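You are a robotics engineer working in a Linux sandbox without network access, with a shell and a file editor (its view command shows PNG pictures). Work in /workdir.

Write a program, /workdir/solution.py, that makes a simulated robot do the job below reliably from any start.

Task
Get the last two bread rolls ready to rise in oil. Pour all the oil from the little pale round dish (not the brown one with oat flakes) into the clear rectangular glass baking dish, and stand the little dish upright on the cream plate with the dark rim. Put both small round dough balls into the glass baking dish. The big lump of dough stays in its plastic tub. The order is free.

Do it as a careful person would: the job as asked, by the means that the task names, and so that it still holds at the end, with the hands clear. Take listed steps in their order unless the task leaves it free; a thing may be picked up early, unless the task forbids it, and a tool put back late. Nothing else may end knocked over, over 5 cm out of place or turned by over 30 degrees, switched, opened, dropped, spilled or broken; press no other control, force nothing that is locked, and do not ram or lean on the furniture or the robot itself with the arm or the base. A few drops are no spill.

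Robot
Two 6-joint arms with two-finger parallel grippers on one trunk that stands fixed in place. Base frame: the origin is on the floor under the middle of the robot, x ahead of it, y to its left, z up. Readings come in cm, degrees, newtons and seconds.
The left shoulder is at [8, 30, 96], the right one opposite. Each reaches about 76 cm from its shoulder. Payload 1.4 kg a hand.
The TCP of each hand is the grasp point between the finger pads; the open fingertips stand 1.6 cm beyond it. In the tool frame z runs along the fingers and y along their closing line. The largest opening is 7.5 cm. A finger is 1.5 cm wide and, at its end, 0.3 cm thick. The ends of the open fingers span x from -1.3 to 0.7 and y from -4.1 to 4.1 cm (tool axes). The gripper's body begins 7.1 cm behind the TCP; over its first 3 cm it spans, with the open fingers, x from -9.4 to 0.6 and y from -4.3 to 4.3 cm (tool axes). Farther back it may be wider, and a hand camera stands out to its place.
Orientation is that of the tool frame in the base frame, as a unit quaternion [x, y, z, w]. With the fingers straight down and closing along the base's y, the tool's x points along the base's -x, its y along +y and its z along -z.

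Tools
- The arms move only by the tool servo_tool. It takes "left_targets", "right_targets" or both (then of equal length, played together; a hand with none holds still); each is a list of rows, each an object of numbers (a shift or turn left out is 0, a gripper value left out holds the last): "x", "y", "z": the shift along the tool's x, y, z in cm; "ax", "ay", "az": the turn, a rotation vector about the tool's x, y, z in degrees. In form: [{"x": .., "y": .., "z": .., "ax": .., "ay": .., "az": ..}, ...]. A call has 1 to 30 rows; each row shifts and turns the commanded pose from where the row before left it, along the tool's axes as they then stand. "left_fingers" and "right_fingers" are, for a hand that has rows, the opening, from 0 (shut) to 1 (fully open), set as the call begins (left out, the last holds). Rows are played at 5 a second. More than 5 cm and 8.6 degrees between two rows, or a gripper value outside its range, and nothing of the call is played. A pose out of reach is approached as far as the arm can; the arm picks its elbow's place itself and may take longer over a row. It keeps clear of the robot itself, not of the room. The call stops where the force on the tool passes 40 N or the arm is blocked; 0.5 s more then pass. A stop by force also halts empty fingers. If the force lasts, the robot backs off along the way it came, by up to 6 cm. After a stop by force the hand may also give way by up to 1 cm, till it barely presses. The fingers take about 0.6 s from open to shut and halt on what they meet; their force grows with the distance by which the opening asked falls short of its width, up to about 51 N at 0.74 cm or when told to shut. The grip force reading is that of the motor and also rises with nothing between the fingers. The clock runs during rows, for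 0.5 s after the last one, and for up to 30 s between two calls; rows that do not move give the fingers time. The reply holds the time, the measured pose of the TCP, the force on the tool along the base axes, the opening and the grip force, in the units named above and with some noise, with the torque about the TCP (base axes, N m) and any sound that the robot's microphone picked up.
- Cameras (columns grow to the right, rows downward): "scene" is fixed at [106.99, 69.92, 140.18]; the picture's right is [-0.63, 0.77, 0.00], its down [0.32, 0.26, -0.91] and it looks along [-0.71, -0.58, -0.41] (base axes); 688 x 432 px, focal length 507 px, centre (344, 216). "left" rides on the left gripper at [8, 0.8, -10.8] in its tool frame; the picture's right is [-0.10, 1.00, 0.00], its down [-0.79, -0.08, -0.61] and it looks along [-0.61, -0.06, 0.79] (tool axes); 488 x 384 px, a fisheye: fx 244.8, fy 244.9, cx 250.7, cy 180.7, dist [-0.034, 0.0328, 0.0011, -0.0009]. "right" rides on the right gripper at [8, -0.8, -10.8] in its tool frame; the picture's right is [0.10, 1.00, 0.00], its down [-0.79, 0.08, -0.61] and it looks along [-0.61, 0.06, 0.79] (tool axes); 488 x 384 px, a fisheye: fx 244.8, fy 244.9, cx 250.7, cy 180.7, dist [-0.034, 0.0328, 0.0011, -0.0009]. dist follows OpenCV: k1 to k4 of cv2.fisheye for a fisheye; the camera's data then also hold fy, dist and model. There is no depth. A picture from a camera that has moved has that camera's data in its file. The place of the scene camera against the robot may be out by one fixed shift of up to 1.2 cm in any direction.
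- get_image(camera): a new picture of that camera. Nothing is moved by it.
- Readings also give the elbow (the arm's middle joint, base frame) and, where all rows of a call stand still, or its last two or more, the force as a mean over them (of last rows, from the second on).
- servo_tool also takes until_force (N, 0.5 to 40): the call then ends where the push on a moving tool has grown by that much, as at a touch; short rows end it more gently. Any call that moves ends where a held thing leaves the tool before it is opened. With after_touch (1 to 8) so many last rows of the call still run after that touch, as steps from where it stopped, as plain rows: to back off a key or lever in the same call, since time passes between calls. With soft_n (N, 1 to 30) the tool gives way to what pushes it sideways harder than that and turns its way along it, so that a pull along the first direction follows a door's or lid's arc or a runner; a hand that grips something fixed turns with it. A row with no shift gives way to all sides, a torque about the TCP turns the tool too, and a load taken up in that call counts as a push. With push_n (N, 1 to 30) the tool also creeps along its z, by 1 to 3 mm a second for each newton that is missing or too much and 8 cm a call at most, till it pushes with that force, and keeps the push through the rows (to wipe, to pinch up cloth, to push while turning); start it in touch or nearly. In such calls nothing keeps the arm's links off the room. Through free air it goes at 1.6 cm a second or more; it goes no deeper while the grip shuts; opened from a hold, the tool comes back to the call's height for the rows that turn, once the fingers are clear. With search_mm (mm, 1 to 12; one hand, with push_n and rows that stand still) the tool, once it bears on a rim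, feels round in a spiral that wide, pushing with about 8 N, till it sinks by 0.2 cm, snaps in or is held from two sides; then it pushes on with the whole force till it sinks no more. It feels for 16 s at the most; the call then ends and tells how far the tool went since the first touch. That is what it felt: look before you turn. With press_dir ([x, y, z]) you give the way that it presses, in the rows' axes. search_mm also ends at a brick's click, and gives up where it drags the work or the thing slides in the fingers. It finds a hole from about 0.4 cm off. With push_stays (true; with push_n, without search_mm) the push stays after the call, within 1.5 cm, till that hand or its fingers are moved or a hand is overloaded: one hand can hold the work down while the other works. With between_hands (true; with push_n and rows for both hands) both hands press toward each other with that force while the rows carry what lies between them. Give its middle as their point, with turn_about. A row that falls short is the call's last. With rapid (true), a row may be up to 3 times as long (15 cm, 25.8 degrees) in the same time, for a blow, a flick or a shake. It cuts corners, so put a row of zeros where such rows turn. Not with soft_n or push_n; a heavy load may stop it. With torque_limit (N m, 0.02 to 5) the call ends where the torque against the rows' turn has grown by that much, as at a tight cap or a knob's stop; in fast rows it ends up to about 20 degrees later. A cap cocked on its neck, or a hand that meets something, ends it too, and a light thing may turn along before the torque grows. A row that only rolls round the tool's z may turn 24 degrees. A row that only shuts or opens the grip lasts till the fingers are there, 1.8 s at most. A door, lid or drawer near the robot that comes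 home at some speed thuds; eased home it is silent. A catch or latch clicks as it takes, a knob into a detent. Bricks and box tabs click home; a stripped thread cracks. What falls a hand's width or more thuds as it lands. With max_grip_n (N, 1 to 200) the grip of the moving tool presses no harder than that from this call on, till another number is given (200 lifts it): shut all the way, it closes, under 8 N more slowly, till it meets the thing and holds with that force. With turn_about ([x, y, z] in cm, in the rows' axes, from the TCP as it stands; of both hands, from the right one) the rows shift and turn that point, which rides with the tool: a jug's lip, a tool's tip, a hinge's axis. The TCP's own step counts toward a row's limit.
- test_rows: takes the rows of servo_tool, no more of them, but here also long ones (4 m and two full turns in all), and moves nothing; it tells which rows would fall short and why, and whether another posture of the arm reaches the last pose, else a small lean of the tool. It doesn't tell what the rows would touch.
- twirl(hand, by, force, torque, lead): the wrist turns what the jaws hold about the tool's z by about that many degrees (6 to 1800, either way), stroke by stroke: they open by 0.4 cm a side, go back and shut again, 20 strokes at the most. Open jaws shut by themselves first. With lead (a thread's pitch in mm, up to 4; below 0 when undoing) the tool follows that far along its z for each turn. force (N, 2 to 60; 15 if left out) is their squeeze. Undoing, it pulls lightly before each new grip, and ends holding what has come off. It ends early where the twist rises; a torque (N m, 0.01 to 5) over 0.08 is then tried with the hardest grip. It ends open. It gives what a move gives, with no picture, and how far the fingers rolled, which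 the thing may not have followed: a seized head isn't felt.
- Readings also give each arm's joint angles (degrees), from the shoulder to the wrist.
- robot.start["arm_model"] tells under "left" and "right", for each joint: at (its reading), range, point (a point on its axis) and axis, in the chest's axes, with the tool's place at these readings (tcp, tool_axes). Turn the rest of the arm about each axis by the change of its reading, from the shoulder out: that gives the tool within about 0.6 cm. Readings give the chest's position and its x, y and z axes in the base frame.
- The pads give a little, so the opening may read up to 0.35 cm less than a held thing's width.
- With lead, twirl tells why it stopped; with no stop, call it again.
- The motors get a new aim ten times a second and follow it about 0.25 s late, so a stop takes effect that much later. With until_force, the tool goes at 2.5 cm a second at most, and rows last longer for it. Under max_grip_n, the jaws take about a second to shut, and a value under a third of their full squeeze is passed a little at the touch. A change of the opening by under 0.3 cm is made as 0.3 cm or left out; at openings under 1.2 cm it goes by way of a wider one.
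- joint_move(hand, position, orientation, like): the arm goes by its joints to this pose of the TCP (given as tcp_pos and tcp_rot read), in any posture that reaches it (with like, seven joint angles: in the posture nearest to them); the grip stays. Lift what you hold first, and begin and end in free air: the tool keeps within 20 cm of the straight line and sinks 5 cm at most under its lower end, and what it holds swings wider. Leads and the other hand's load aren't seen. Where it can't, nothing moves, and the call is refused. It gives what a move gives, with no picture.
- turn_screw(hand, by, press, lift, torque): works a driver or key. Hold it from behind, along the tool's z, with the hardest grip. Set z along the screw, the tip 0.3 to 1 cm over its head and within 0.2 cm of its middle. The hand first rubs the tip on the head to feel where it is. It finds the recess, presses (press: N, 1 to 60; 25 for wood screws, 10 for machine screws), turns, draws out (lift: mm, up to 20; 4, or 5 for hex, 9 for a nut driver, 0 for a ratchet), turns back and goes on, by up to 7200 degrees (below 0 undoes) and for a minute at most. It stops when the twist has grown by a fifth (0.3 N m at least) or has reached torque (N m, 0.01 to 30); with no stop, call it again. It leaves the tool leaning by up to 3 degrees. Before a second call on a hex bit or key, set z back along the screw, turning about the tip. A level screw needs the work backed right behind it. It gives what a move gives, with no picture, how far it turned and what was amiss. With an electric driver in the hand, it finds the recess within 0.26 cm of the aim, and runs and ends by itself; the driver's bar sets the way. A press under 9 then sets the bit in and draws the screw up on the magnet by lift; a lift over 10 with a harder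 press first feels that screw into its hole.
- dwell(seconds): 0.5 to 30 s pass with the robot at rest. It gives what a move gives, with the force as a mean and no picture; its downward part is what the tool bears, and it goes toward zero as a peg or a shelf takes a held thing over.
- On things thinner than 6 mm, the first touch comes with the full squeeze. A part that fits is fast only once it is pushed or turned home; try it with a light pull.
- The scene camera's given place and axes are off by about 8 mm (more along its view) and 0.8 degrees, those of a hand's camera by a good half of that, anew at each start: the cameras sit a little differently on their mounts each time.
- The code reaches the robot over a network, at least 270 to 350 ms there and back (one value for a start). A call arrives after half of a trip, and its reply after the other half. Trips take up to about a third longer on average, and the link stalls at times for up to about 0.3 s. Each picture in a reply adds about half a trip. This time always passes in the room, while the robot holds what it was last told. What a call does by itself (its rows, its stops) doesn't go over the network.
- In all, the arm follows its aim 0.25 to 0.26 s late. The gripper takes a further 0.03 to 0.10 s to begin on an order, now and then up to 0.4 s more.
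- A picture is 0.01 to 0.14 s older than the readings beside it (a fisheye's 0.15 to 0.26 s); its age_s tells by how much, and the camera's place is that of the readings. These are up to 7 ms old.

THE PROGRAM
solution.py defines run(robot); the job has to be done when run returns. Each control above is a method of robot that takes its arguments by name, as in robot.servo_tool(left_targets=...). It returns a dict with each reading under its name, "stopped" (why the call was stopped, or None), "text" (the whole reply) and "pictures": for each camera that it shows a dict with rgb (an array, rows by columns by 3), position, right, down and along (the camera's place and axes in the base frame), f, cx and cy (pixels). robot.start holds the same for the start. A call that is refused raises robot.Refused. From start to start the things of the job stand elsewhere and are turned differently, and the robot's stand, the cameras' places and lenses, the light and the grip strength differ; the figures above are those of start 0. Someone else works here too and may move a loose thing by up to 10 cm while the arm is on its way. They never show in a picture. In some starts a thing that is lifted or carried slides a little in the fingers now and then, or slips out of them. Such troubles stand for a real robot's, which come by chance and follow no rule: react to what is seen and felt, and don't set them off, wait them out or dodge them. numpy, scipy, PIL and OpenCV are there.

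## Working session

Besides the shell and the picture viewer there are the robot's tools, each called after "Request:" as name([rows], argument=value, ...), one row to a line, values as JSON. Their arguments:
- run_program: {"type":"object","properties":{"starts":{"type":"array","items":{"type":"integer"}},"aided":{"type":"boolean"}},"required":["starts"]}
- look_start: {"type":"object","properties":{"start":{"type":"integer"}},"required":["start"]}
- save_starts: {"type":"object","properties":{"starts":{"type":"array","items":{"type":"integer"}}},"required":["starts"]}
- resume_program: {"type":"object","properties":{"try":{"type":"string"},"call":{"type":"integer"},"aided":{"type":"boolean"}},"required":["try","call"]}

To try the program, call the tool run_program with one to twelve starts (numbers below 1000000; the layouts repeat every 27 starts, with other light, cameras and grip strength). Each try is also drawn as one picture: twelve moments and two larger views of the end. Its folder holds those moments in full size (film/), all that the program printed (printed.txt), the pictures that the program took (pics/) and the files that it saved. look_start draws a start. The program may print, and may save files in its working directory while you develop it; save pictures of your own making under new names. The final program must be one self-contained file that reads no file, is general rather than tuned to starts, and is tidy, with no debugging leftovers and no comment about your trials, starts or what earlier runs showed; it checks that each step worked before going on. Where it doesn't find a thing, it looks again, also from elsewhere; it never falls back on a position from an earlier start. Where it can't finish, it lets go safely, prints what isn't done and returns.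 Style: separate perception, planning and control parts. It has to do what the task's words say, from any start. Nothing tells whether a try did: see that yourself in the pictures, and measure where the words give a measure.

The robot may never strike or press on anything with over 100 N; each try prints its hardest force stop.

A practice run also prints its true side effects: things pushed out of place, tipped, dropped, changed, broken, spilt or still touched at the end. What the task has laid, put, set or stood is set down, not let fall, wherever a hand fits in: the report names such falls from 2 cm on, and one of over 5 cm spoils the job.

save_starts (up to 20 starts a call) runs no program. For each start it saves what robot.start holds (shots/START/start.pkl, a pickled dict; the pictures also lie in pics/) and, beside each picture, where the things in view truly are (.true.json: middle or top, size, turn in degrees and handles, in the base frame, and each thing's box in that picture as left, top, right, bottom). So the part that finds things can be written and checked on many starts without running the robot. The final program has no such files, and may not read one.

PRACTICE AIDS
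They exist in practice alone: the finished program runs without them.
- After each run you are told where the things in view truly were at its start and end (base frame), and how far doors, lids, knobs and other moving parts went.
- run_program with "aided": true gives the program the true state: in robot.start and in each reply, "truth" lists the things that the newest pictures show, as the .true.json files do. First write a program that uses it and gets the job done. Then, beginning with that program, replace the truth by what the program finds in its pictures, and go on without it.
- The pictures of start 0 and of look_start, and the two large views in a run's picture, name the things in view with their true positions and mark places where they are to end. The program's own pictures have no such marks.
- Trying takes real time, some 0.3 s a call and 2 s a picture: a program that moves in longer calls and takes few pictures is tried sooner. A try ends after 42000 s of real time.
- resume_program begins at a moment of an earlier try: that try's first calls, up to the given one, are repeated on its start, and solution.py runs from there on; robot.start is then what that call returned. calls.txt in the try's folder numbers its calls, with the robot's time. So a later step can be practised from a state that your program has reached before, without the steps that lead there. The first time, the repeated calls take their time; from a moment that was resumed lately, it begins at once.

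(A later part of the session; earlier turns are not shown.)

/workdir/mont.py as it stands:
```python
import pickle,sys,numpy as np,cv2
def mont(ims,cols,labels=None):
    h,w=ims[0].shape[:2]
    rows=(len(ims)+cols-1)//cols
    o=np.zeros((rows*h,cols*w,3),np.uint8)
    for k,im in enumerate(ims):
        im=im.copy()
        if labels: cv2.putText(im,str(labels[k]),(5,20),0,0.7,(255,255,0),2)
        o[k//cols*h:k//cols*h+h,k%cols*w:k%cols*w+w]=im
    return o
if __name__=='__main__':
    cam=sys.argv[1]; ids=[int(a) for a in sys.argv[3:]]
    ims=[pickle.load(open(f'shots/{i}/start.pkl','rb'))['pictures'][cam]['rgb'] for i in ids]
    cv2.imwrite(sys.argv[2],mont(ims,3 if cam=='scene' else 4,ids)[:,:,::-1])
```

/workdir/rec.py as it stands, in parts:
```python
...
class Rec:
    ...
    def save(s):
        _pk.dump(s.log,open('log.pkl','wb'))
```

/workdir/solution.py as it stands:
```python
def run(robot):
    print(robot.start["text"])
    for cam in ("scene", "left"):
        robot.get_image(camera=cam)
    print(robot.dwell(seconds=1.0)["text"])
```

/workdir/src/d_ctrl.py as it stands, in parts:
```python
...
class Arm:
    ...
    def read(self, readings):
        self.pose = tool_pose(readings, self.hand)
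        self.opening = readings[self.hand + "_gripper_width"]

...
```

Request:
resume_program(try="058_start52042", call=86)

```text
start 52042: the program ran to its end; ended at 174 s after 3 calls; force stops 1, the hardest at 40 N; side effects: none; picture: runs/059_start52042/film.png
truly, at the start (base frame, cm): oil dish middle [42.6, -10.7, 91.5], turned 108.0 degrees; glass baking dish middle [56.0, 15.0, 92.7], turned 0.0 degrees; side plate middle [62.0, -10.0, 90.9], turned -90.0 degrees; dough ball middle [60.9, 36.1, 91.5]; glass dish top [56.0, 15.0, 90.5], turned 0.0 degrees; dough ball middle [48.0, 35.9, 91.5]; right bench cupboard drawer middle [60.0, -35.0, 77.9], slid to 0.0 (shut 0.0, open 47.5); middle bench cupboard drawer middle [60.0, 25.0, 77.9], slid to 0.0 (shut 0.0, open 47.5)
truly, at the end (base frame, cm): oil dish middle [62.1, -10.0, 91.9], turned 89.0 degrees; glass baking dish middle [56.0, 15.0, 92.7], turned 0.0 degrees; side plate middle [62.0, -10.0, 90.9], turned -90.0 degrees; dough ball middle [60.9, 36.1, 91.5]; glass dish top [56.0, 15.0, 90.5], turned 0.0 degrees; dough ball middle [60.8, 15.5, 92.1]; middle bench cupboard drawer middle [60.0, 25.0, 77.9], slid to 0.0 (shut 0.0, open 47.5); terry towel middle [88.1, 21.2, 90.3], its own corners [[77.1, 53.8, 90.7], [73.5, -6.0, 90.5], [100.4, -10.3, 90.6], [104.1, 49.4, 90.3]], 100% lying open; plastic dough tub middle [91.8, 38.3, 96.3], turned 163.0 degrees
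truly, parts that move: right bench cupboard drawer slides from 0 (shut) to 475 (open) mm: 0 at the start, 0 to 0 on the way, 0 at the end; middle bench cupboard drawer slides from 0 (shut) to 475 (open) mm: 0 at the start, 0 to 0 on the way, 0 at the end; kitchen scale tare button slides from 0 (shut) to 2 (open) mm: -0 at the start, -0 to -0 on the way, -0 at the end
time_s: 170.8
left_tcp_pos: [60.48, 15.56, 95.74]
left_tcp_rot: [0.125, 0.957, -0.032, 0.26]
left_wrist_force: [11.0, -2.2, 3.1]
left_moment: [0.02, 0.05, 0.03]
left_gripper_width: 6.04
left_grasp_force: 0.1
left_joint angles: [14.9, 57.4, 0.0, 26.7, 65.5, 90.3, -0.1]
left_elbow: [29.4, 23.71, 110.21]
right_tcp_pos: [27.9, -46.03, 112.04]
right_tcp_rot: [0.041, 0.975, -0.037, 0.216]
right_wrist_force: [0.6, 0.2, 0.1]
right_moment: [0.01, 0.01, 0.01]
right_gripper_width: 7.5
right_grasp_force: 0.0
right_joint angles: [-38.1, -4.7, 0.0, 76.3, 85.4, 79.3, -31.0]
right_elbow: [5.89, -29.91, 122.29]
left joints allow a turn about the tool's z of: [120.0, -120.0]
chest position: [-0.0, -0.02, 96.02]
chest axes: [[1.0, 0.0, 0.0], [0.0, 1.0, 0.0], [0.0, 0.0, 1.0]]
stops so far: 1, the hardest at 40 N
stopped in row 6 (left hand): the force on the tool passed its limit at 40 N (the readings are from after the stop); the commanded pose is now the measured one
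time_s: 173.8
left_tcp_pos: [60.43, 15.56, 94.81]
left_tcp_rot: [0.126, 0.959, -0.031, 0.252]
left_wrist_force: [12.2, -3.4, 1.8]
left_mean force: [11.44, -3.04, 1.76]
left_moment: [0.04, 0.09, -0.01]
left_gripper_width: 6.04
left_grasp_force: 0.1
left_joint angles: [14.9, 58.2, 0.0, 27.1, 65.3, 90.3, -0.1]
left_elbow: [29.6, 23.69, 109.9]
right_tcp_pos: [27.9, -46.03, 112.04]
right_tcp_rot: [0.041, 0.975, -0.037, 0.216]
right_wrist_force: [0.2, 0.5, 0.6]
right_mean force: [-0.33, 0.17, -0.3]
right_moment: [0.01, 0.01, -0.02]
right_gripper_width: 7.5
right_grasp_force: 0.0
right_joint angles: [-38.1, -4.7, 0.0, 76.3, 85.4, 79.3, -31.0]
right_elbow: [5.89, -29.91, 122.29]
chest position: [-0.0, -0.02, 96.02]
chest axes: [[1.0, 0.0, 0.0], [0.0, 1.0, 0.0], [0.0, 0.0, 1.0]]
stops so far: 1, the hardest at 40 N
```

```bash
cd /workdir && cp old/final_058.py solution.py && ls runs/059_start52042/pics && cat seq.py && python - <<'EOF'
from PIL import Image
import glob
fs=sorted(glob.glob('runs/059_start52042/pics/*.png'))[-2:]
print(fs)
ims=[Image.open(f).convert('RGB') for f in fs]
ims=[i.resize((int(i.width*1.4),int(i.height*1.4))) for i in ims]
W=sum(i.width for i in ims);H=max(i.height for i in ims)
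o=Image.new('RGB',(W,H));x=0
for i in ims:o.paste(i,(x,0));x+=i.width
o.save('/tmp/stop.png')
EOF
sed -n '/^class Kinematics/,/^def viewpoint/p' src/c_plan.py | head -150; grep -n "def plan_ball_place" -A32 src/c_plan.py
```

```text
111_scene.json
111_scene.png
112_left.json
112_left.png
import sys,cv2,glob,os
from mont import mont
run=sys.argv[1]; names=sys.argv[3:]
ims=[cv2.imread(f'runs/{run}/pics/{n}.png') for n in names]
ims=[cv2.resize(i,(488,384)) for i in ims]
cv2.imwrite(sys.argv[2],mont(ims,3,names))
['runs/059_start52042/pics/111_scene.png', 'runs/059_start52042/pics/112_left.png']
class Kinematics:
    """Joint model of one arm, for whole batches of poses."""
    STRAIGHT_ELBOW = 20.0

    def __init__(self, start, hand):
        model = start["arm_model"][hand]
        chest = np.array(start["chest position"])
        used = np.linalg.norm(model["axis"], axis=1) > 0.5
        self.home = np.array(model["at"])[used]
        self.limits = np.array(model["range"])[used]
        self.limits[2, 0] = self.STRAIGHT_ELBOW
        self.points = np.array(model["point"])[used] + chest
        self.axes = unit(np.array(model["axis"])[used])
        self.tool = pose(model["tcp"] + chest, rot(rotvec(np.array(model["tool_axes"]).T)))
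        self.base = self.points[0, :2]

    def heading(self, position):
        position = np.asarray(position)
        return np.degrees(np.arctan2(position[..., 1] - self.base[1], position[..., 0] - self.base[0]))

    def forward(self, joints):
        frame = np.tile(np.eye(4), (len(joints), 1, 1))
        points, axes = [], []
        for point, axis, angle in zip(self.points, self.axes, (joints - self.home).T):
            points.append(frame[:, :3, :3] @ point + frame[:, :3, 3])
            axes.append(frame[:, :3, :3] @ axis)
            turn = rot(angle[:, None] * axis)
            frame = frame @ pose(point - turn @ point, turn)
        return frame @ self.tool, np.stack(points, 1), np.stack(axes, 1)

    def solve(self, poses):
        joints = np.tile([0.0, 30, 85, 30, 90, 0], (len(poses), 1))
        joints[:, 0] = self.heading(poses[:, :3, 3]) * self.axes[0, 2]
        for _ in range(18):
            now, points, axes = self.forward(joints)
            turn = np.radians(rotvec(poses[:, :3, :3] @ now[:, :3, :3].transpose(0, 2, 1)))
            error = np.concatenate([poses[:, :3, 3] - now[:, :3, 3], 20 * turn], 1)
            jacobian = np.concatenate([np.cross(axes, now[:, None, :3, 3] - points), 20 * axes], 2)
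            normal = jacobian @ jacobian.transpose(0, 2, 1) + np.eye(6)
            step = np.degrees(np.linalg.solve(normal, jacobian @ error[..., None])[..., 0])
            step *= 30 / np.maximum(30, np.abs(step).max(1, keepdims=True))
            joints = np.clip(joints + step, self.limits[:, 0] - 5, self.limits[:, 1] + 5)
        return joints, np.linalg.norm(error, axis=1)

    def margin(self, poses):
        """Degrees left to the nearest joint limit; negative when out of reach."""
        poses = np.asarray(poses)
        joints, error = self.solve(poses.reshape(-1, 4, 4))
        left = np.minimum(joints - self.limits[:, 0], self.limits[:, 1] - joints).min(1)
        return np.where(error < 0.1, left, -10 - error).reshape(poses.shape[:-2])


def hand_points(opening):
    """Points on the fingers, the gripper's body and the camera, in the tool frame."""
    sections = np.array([[1.6, -0.7, 0.4, 0.3], [0, -1.3, 0.7, 0.6], [-2, -3.0, 0.8, 1.2],
                         [-4.5, -5.5, 1.0, 2.2], [-6, -9.4, 1.0, 2.6], [-7.1, -9.4, 1.0, 2.6]])
    points = []
    for z in np.linspace(1.6, -7.1, 9):
        back, front, thick = (np.interp(-z, -sections[:, 0], column) for column in sections[:, 1:].T)
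        points += itertools.product(np.linspace(back, front, 3),
                                    [s * (opening / 2 + t) for s in (-1, 1) for t in (0, thick)], [z])
    points += itertools.product([-9.4, -4.4, 0.6], [-4.3, 0, 4.3], [-7.1, -10.1])
    points += itertools.product([-7.4, -1.4], [-3, 3], [-13, -16, -20])
    points += itertools.product([2, 4, 6], [0], [-11.7])
    points += [(8.7 + x, y, -11.7 + z) for x, z in ((1.5, 0), (-1.5, 0), (0, 1.5), (0, -1.5)) for y in (-1.9, 1.9)]
    return np.array(points)


PINCHING_HAND = hand_points(0.5)
SIGHT_LINE = np.outer(np.linspace(0.2, 0.8, 5), [8.0, 0.0, -10.8])


def glass_clearance(points, glass, enters):
    """The dish is hollow only for a hand that enters it from above."""
    local = apply(inverse(glass_frame(glass)), points)
    above = local[..., 2] - GLASS_HEIGHT
    inside = depth_in_glass(points, glass) - 0.7 - 1.4 * np.clip(-above / GLASS_HEIGHT, 0, 1)
    outside = rounded_box_distance(local[..., :2], (GLASS_HANDLE, GLASS_RIM[1] + 0.7), 6.5)
    return corner_distance(np.where(enters[..., None], np.maximum(inside, outside), outside), above)


def column_clearance(points, place, radius, height):
    return corner_distance(np.linalg.norm(points[..., :2] - place[:2], axis=-1) - radius,
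                           points[..., 2] - WORKTOP - height)


def corner_distance(sideways, above):
    return np.hypot(np.maximum(sideways, 0), np.maximum(above, 0)) + np.minimum(np.maximum(sideways, above), 0)


def clearance(poses, points, glass=None, bowl=None, plate=None, balls=()):
    """Least distance between the given things and the tool's points, for each pose."""
    placed = apply(poses, points)
    columns = [(bowl, BOWL_RADIUS, BOWL_HEIGHT + PLATE_FLOOR), (plate, PLATE_RADIUS, PLATE_HEIGHT)]
    columns += [(ball, BALL_RADIUS + 0.2, 2 * BALL_MIDDLE + GLASS_FLOOR) for ball in balls]
    rooms = [column_clearance(placed, *column) for column in columns if column[0] is not None]
    if glass is not None:
        rooms.append(glass_clearance(placed, glass, depth_in_glass(poses[..., :3, 3], glass) > 0))
    return np.min(rooms, axis=(0, -1))


def bowl_pinch(side, lean):
    """Tool pose that pinches the bowl's wall on one side, in the bowl's frame (rim centre, x ahead)."""
    slope, lean = np.radians(BOWL_SLOPE), np.radians(lean)
    across = np.array([0, np.cos(slope), -side * np.sin(slope)])
    along = -np.cos(lean) * up_the_wall(side) + np.sin(lean) * np.array([1.0, 0, 0])
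    position = np.array([-0.6, side * (BOWL_RADIUS - BOWL_WALL / 2), 0]) - (PINCH_DEPTH - 1.35) * up_the_wall(side)
    return pose(position, np.column_stack([np.cross(across, along), across, along]))


def side_of(pinch):
    return np.sign(pinch[1, 3])


def up_the_wall(side):
    return np.array([0, side * np.sin(np.radians(BOWL_SLOPE)), np.cos(np.radians(BOWL_SLOPE))])


def bowl_points():
    rings = [(BOWL_RADIUS, 0), (3.5, -2), (2.2, -BOWL_HEIGHT)]
    return np.concatenate([spin(np.arange(0, 360, 22.5)) @ [radius, 0, z] for radius, z in rings])


def plan_bowl_pick(kinematics, world, pinch):
    """The bowl's heading for the pinch, and the room that the hand has there."""
    swing = np.arange(-60, 61, 7.5)
    headings = kinematics.heading(world.bowl) + side_of(pinch) * 15 + swing
    poses = pose([*world.bowl[:2], WORKTOP + BOWL_HEIGHT], spin(headings)) @ pinch
    plate = world.plate if distance(world.plate, world.bowl) > PLATE_RADIUS else None
    room = clearance(poses, hand_points(PINCH_OPENING), world.glass, None, plate, world.balls)
    margin = np.minimum(kinematics.margin(poses), kinematics.margin(shifted(poses, CARRY_LIFT * UP)))
    score = np.where(margin > 3, np.minimum(room, 4) + 0.1 * np.minimum(margin, 15) - 0.01 * np.abs(swing), -np.inf)
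    best = np.argmax(score)
    return headings[best], room[best] if margin[best] > 3 else -np.inf


def pour_poses(option, tilts, in_bowl):
    """Tool poses that tip the bowl over one point of its rim, as low as the glass dish allows."""
    x, y, first_heading, last_heading, direction = option
    lip = BOWL_RADIUS * spin(direction)[:, 0]
    headings = np.interp(tilts, [15, POUR_TILT], [first_heading, last_heading])
    axes = spin(headings) @ rot(np.outer(tilts, np.cross(UP, unit(lip))))
    bowl = pose(np.array([x, y, 0]) - axes @ lip, axes)
    lowest = apply(bowl, np.concatenate([bowl_points(), apply(in_bowl, PINCHING_HAND)]))[..., 2].min(1)
    return shifted(bowl, np.outer(WORKTOP + GLASS_HEIGHT + 2.8 - lowest, UP)) @ in_bowl


def plan_pour(kinematics, glass, in_bowl):
    """Where and how to tip the bowl, and how far the oil then lands from the glass dish's wall."""
    side = side_of(in_bowl)
240:def plan_ball_place(kinematics, world, in_tool):
241-    """Tool pose that rests the ball on the glass dish's floor, much as it lay, and the room there."""
242-    choices = grid(np.arange(-10, 10.1, 2.5), (-3, 0, 3), np.arange(10, 51, 5), np.arange(-90, 91, 15))
243-    places = apply(glass_frame(world.glass), choices[:, :3] * [1, 1, 0] + [0, 0, GLASS_FLOOR + BALL_MIDDLE])
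244-    axes = tool_axes(kinematics.heading(places), choices[:, 2], choices[:, 3])
245-    tipped = np.degrees(np.arccos(np.clip(axes[:, 2] @ in_tool[:3, 2], -1, 1)))
246-    places, axes, tipped = (values[tipped < tipped.min() + 32] for values in (places, axes, tipped))
247-    poses, points = pose(places - axes @ in_tool[:3, 3], axes), hand_points(RELEASE_OPENING)
248-    lift = np.maximum(0, WORKTOP + GLASS_FLOOR - apply(poses, points)[..., 2].min(1))
249-    poses = shifted(poses, np.outer(lift, UP))
250-    room = np.minimum(clearance(poses, points, world.glass, world.bowl, world.plate, world.balls),
251-                      depth_in_glass(places, world.glass) - 2 - BALL_RADIUS)
252-    for other in world.balls:
253-        room = np.minimum(room, np.linalg.norm(places[:, :2] - other[:2], axis=1) - 2 * BALL_RADIUS)
254-    margin = kinematics.margin(poses)
255-    score = 2 * np.minimum(room, 3.0) - 3 * lift + 0.15 * np.minimum(margin, 15) - 0.04 * tipped
256-    if not world.laid_balls:
257-        score += 0.15 * np.minimum(np.linalg.norm(places[:, :2] - world.glass[:2], axis=1), 5.0)
258-    best = np.argmax(np.where(margin > 3, score, -np.inf))
259-    note('ball place', places[best], 'room %.1f lift %.1f margin %.1f tipped %.0f' % (room[best], lift[best], margin[best], tipped[best]))  # DEBUG
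260-    return poses[best], room[best] if margin[best] > 3 else -np.inf
261-
262-
263-def viewpoint(kinematics, target, back=9.0, height=19.0):
264-    """Tool pose from which the hand's camera looks down on the target, past the fingertips."""
265-    heading = kinematics.heading(target)
266-    reach = np.clip(distance(target, kinematics.base) - back, 24.0, 48.0)
267-    position = np.array([*kinematics.base, WORKTOP + height]) + reach * spin(heading)[:, 0]
268-    return pose(position, tool_axes(heading, 18))
269-
270-
271-def within_reach(kinematics, path):
272-    """The path, with each pose tilted outward about the TCP as little as is needed to reach it."""
```

View /tmp/stop.png

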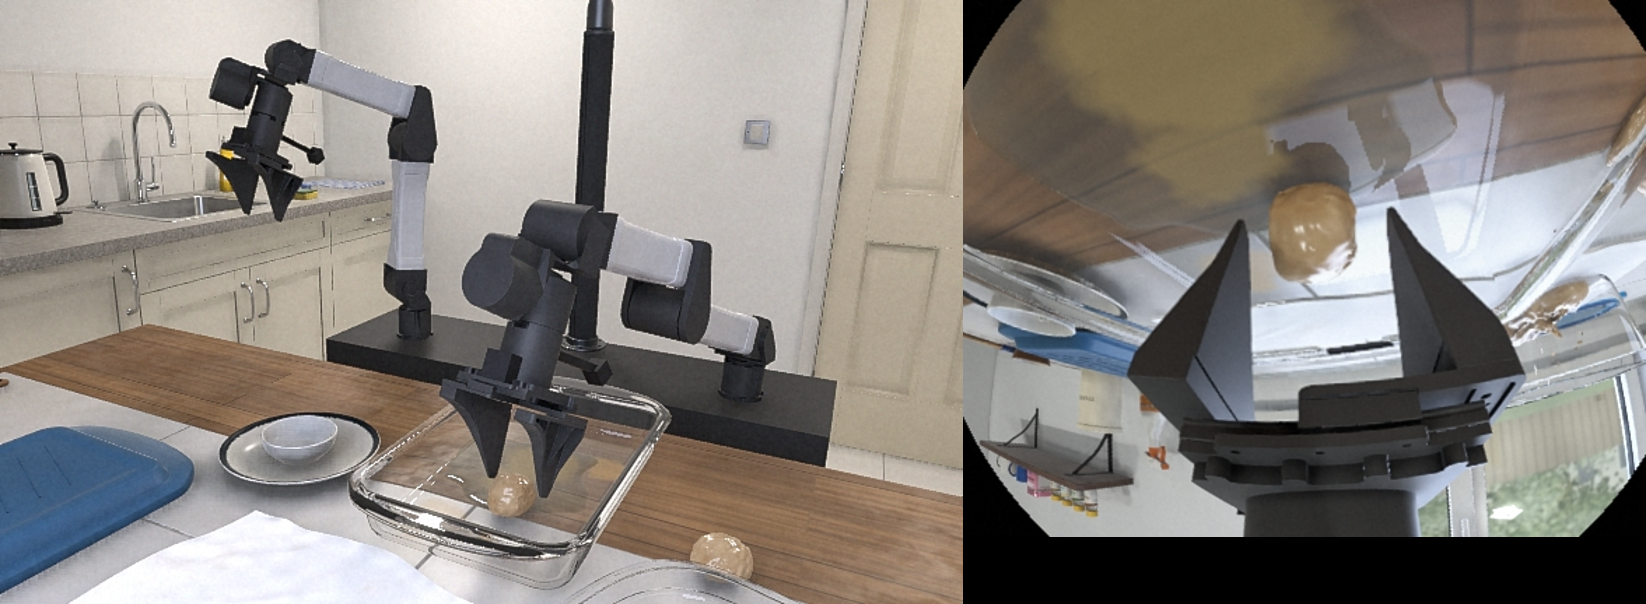

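```bash
cd /workdir && grep -l "passed its limit" runs/*/printed.txt; sed -n '/^def within_reach/,$p' src/c_plan.py; python - <<'EOF'
import glob,cv2,numpy as np,json
from mont import mont
ims=[];names=[]
for r in sorted(glob.glob('runs/058_start*')):
    f=sorted(glob.glob(r+'/pics/*_scene.png'))[-1]
    im=cv2.imread(f)
    ims.append(cv2.resize(im[200:432,60:620],(560,232)));names.append(r[-5:])
cv2.imwrite('/tmp/ends.png',mont(ims,3,names))
EOF
```

```text
runs/009_start3/printed.txt
runs/058_start52042/printed.txt
runs/059_start52042/printed.txt
def within_reach(kinematics, path):
    """The path, with each pose tilted outward about the TCP as little as is needed to reach it."""
    path = np.array(path)
    for index in np.flatnonzero(kinematics.margin(path) < 2):
        goal = path[index]
        axis = -spin(kinematics.heading(goal[:3, 3]))[:, 1]
        options = pose(goal[:3, 3], rot(np.outer(np.arange(0, 61, 1.5), axis)) @ goal[:3, :3])
        path[index] = options[np.argmax(np.minimum(kinematics.margin(options), 2))]
    return list(path)


def between(a, b, part):
    turn = rot(part * rotvec(a[:3, :3].T @ b[:3, :3]))
    return pose(a[:3, 3] + part * (b[:3, 3] - a[:3, 3]), a[:3, :3] @ turn)


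def gap(a, b):
    """The distance and the angle between two poses."""
    return np.array([np.linalg.norm(b[:3, 3] - a[:3, 3]), np.linalg.norm(rotvec(a[:3, :3].T @ b[:3, :3]))])


def eased_path(waypoints, speed, turn_speed):
    """Poses at the row rate along straight legs, starting and ending gently."""
    legs = [max(*gap(a, b) / (speed, turn_speed), 1e-6) for a, b in zip(waypoints, waypoints[1:])]
    knots = np.concatenate([[0], np.cumsum(legs)])
    count = int(np.ceil(knots[-1] * 5 * np.pi / 2)) + 1
    path = []
    for time in knots[-1] * (1 - np.cos(np.linspace(0, np.pi, count + 1)[1:])) / 2:
        leg = min(np.searchsorted(knots, time, "right") - 1, len(legs) - 1)
        path.append(between(waypoints[leg], waypoints[leg + 1], (time - knots[leg]) / legs[leg]))
    return path
```

View /tmp/ends.png

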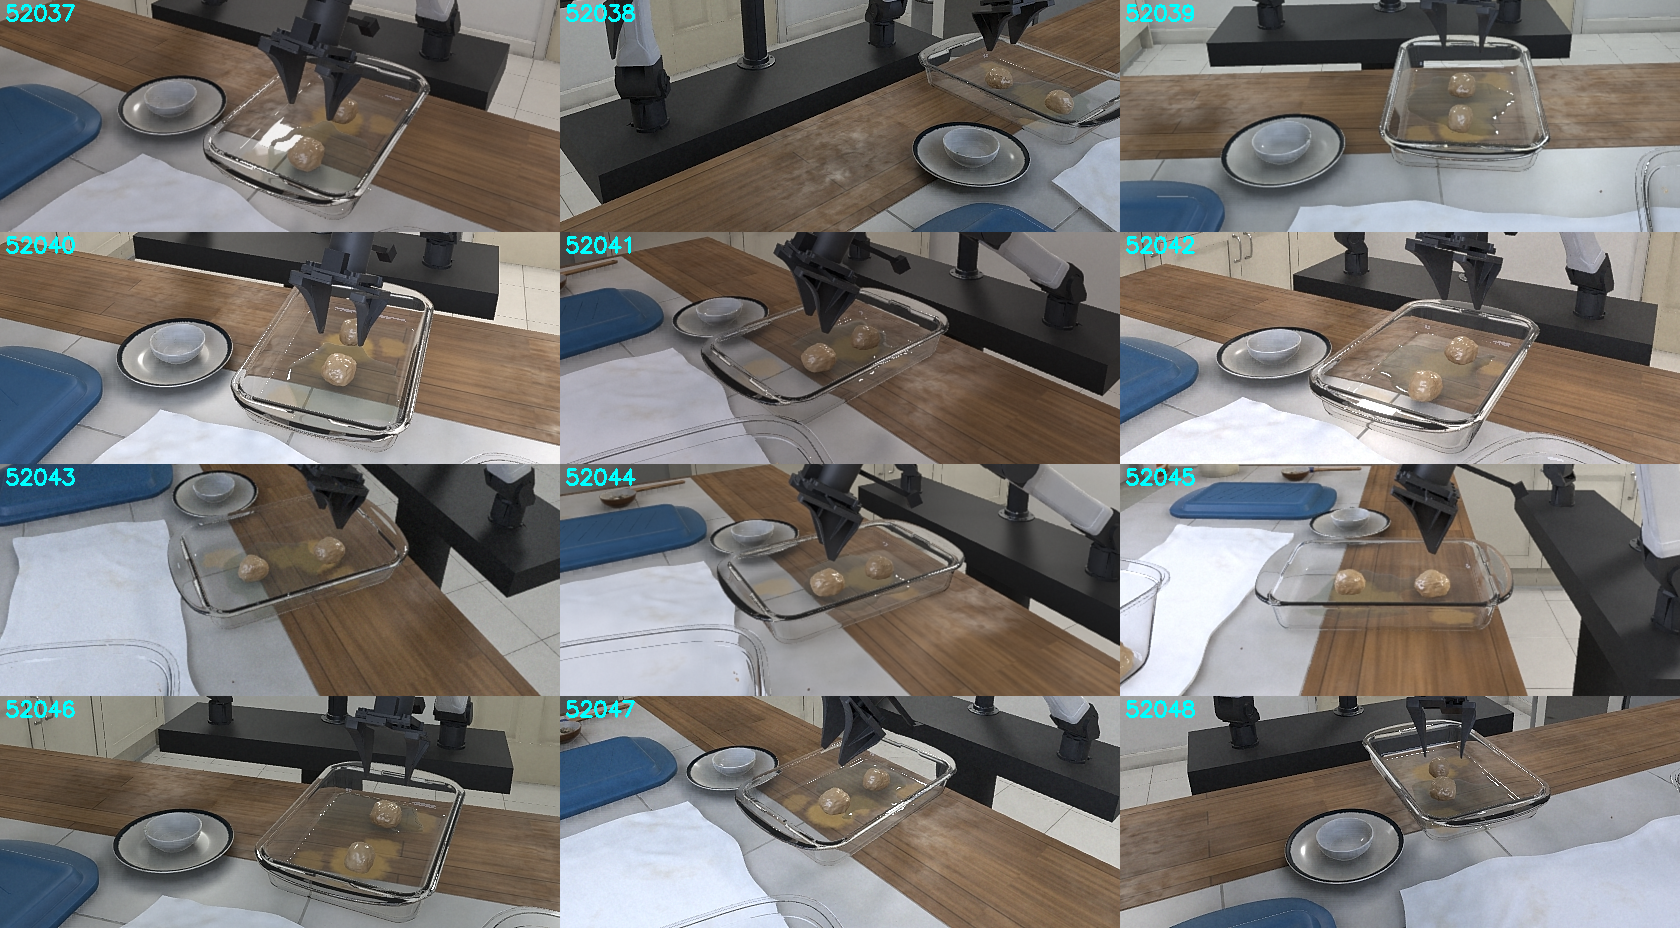

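```bash
cd /workdir && cmp solution.py runs/058_start52048/solution.py && echo "same as tested" && grep -nE "open\(|pickle|imread|imwrite|np\.load|truth|DEBUG|note\(|trial|earlier run|start [0-9]" solution.py; grep -n "^import\|^from\|print(" solution.py; grep -n "#" solution.py; python - <<'EOF'
import ast,re
src=open('solution.py').read();t=ast.parse(src)
names=set()
for n in ast.walk(t):
    if isinstance(n,(ast.FunctionDef,ast.ClassDef)): names.add(n.name)
for n in t.body:
    if isinstance(n,ast.Assign):
        for x in n.targets:
            names|={y.id for y in ast.walk(x) if isinstance(y,ast.Name)}
print('unused:',[n for n in names if len(re.findall(r'\b'+n+r'\b',src))<2])
EOF
```

```text
same as tested
212:            trials = crowd + random.uniform(0.3, 0.9, (count, 1)) * (leaders - crowd + first - second)
213:            results = score(trials, blur)
215:            crowd[better], values[better] = trials[better], results[better]
7:import itertools
8:from dataclasses import dataclass, field, replace
10:import cv2
11:import numpy as np
12:from scipy import optimize
13:from scipy.spatial.transform import Rotation
1381:                print(f"{trouble}; looking again")
1404:        print("Not done:", text)
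15:# ======================================== Sizes and geometry ========================================
128:# =========================================== Perception ===========================================
269:# Dough keeps the shape that the fingers gave it.
547:# ============================================ Planning ============================================
551:# The bowl's heading before and after tipping, and the way in which it tips, in degrees.
846:# ============================================ Control =============================================
950:# ============================================ The job =============================================
954:# The bowl's wall curves, so the opening tells how deep the fingers sit on it.
956:# A bowl that swings down pries the fingers apart by more than this, and hangs about that much lower.
959:# How far, along the tool's axes, a ball may lie from the middle of the pads without being squeezed out.
992:    # Finding things
1066:    # The oil
1226:    # The dough
1341:    # Letting go and starting afresh
unused: []
```

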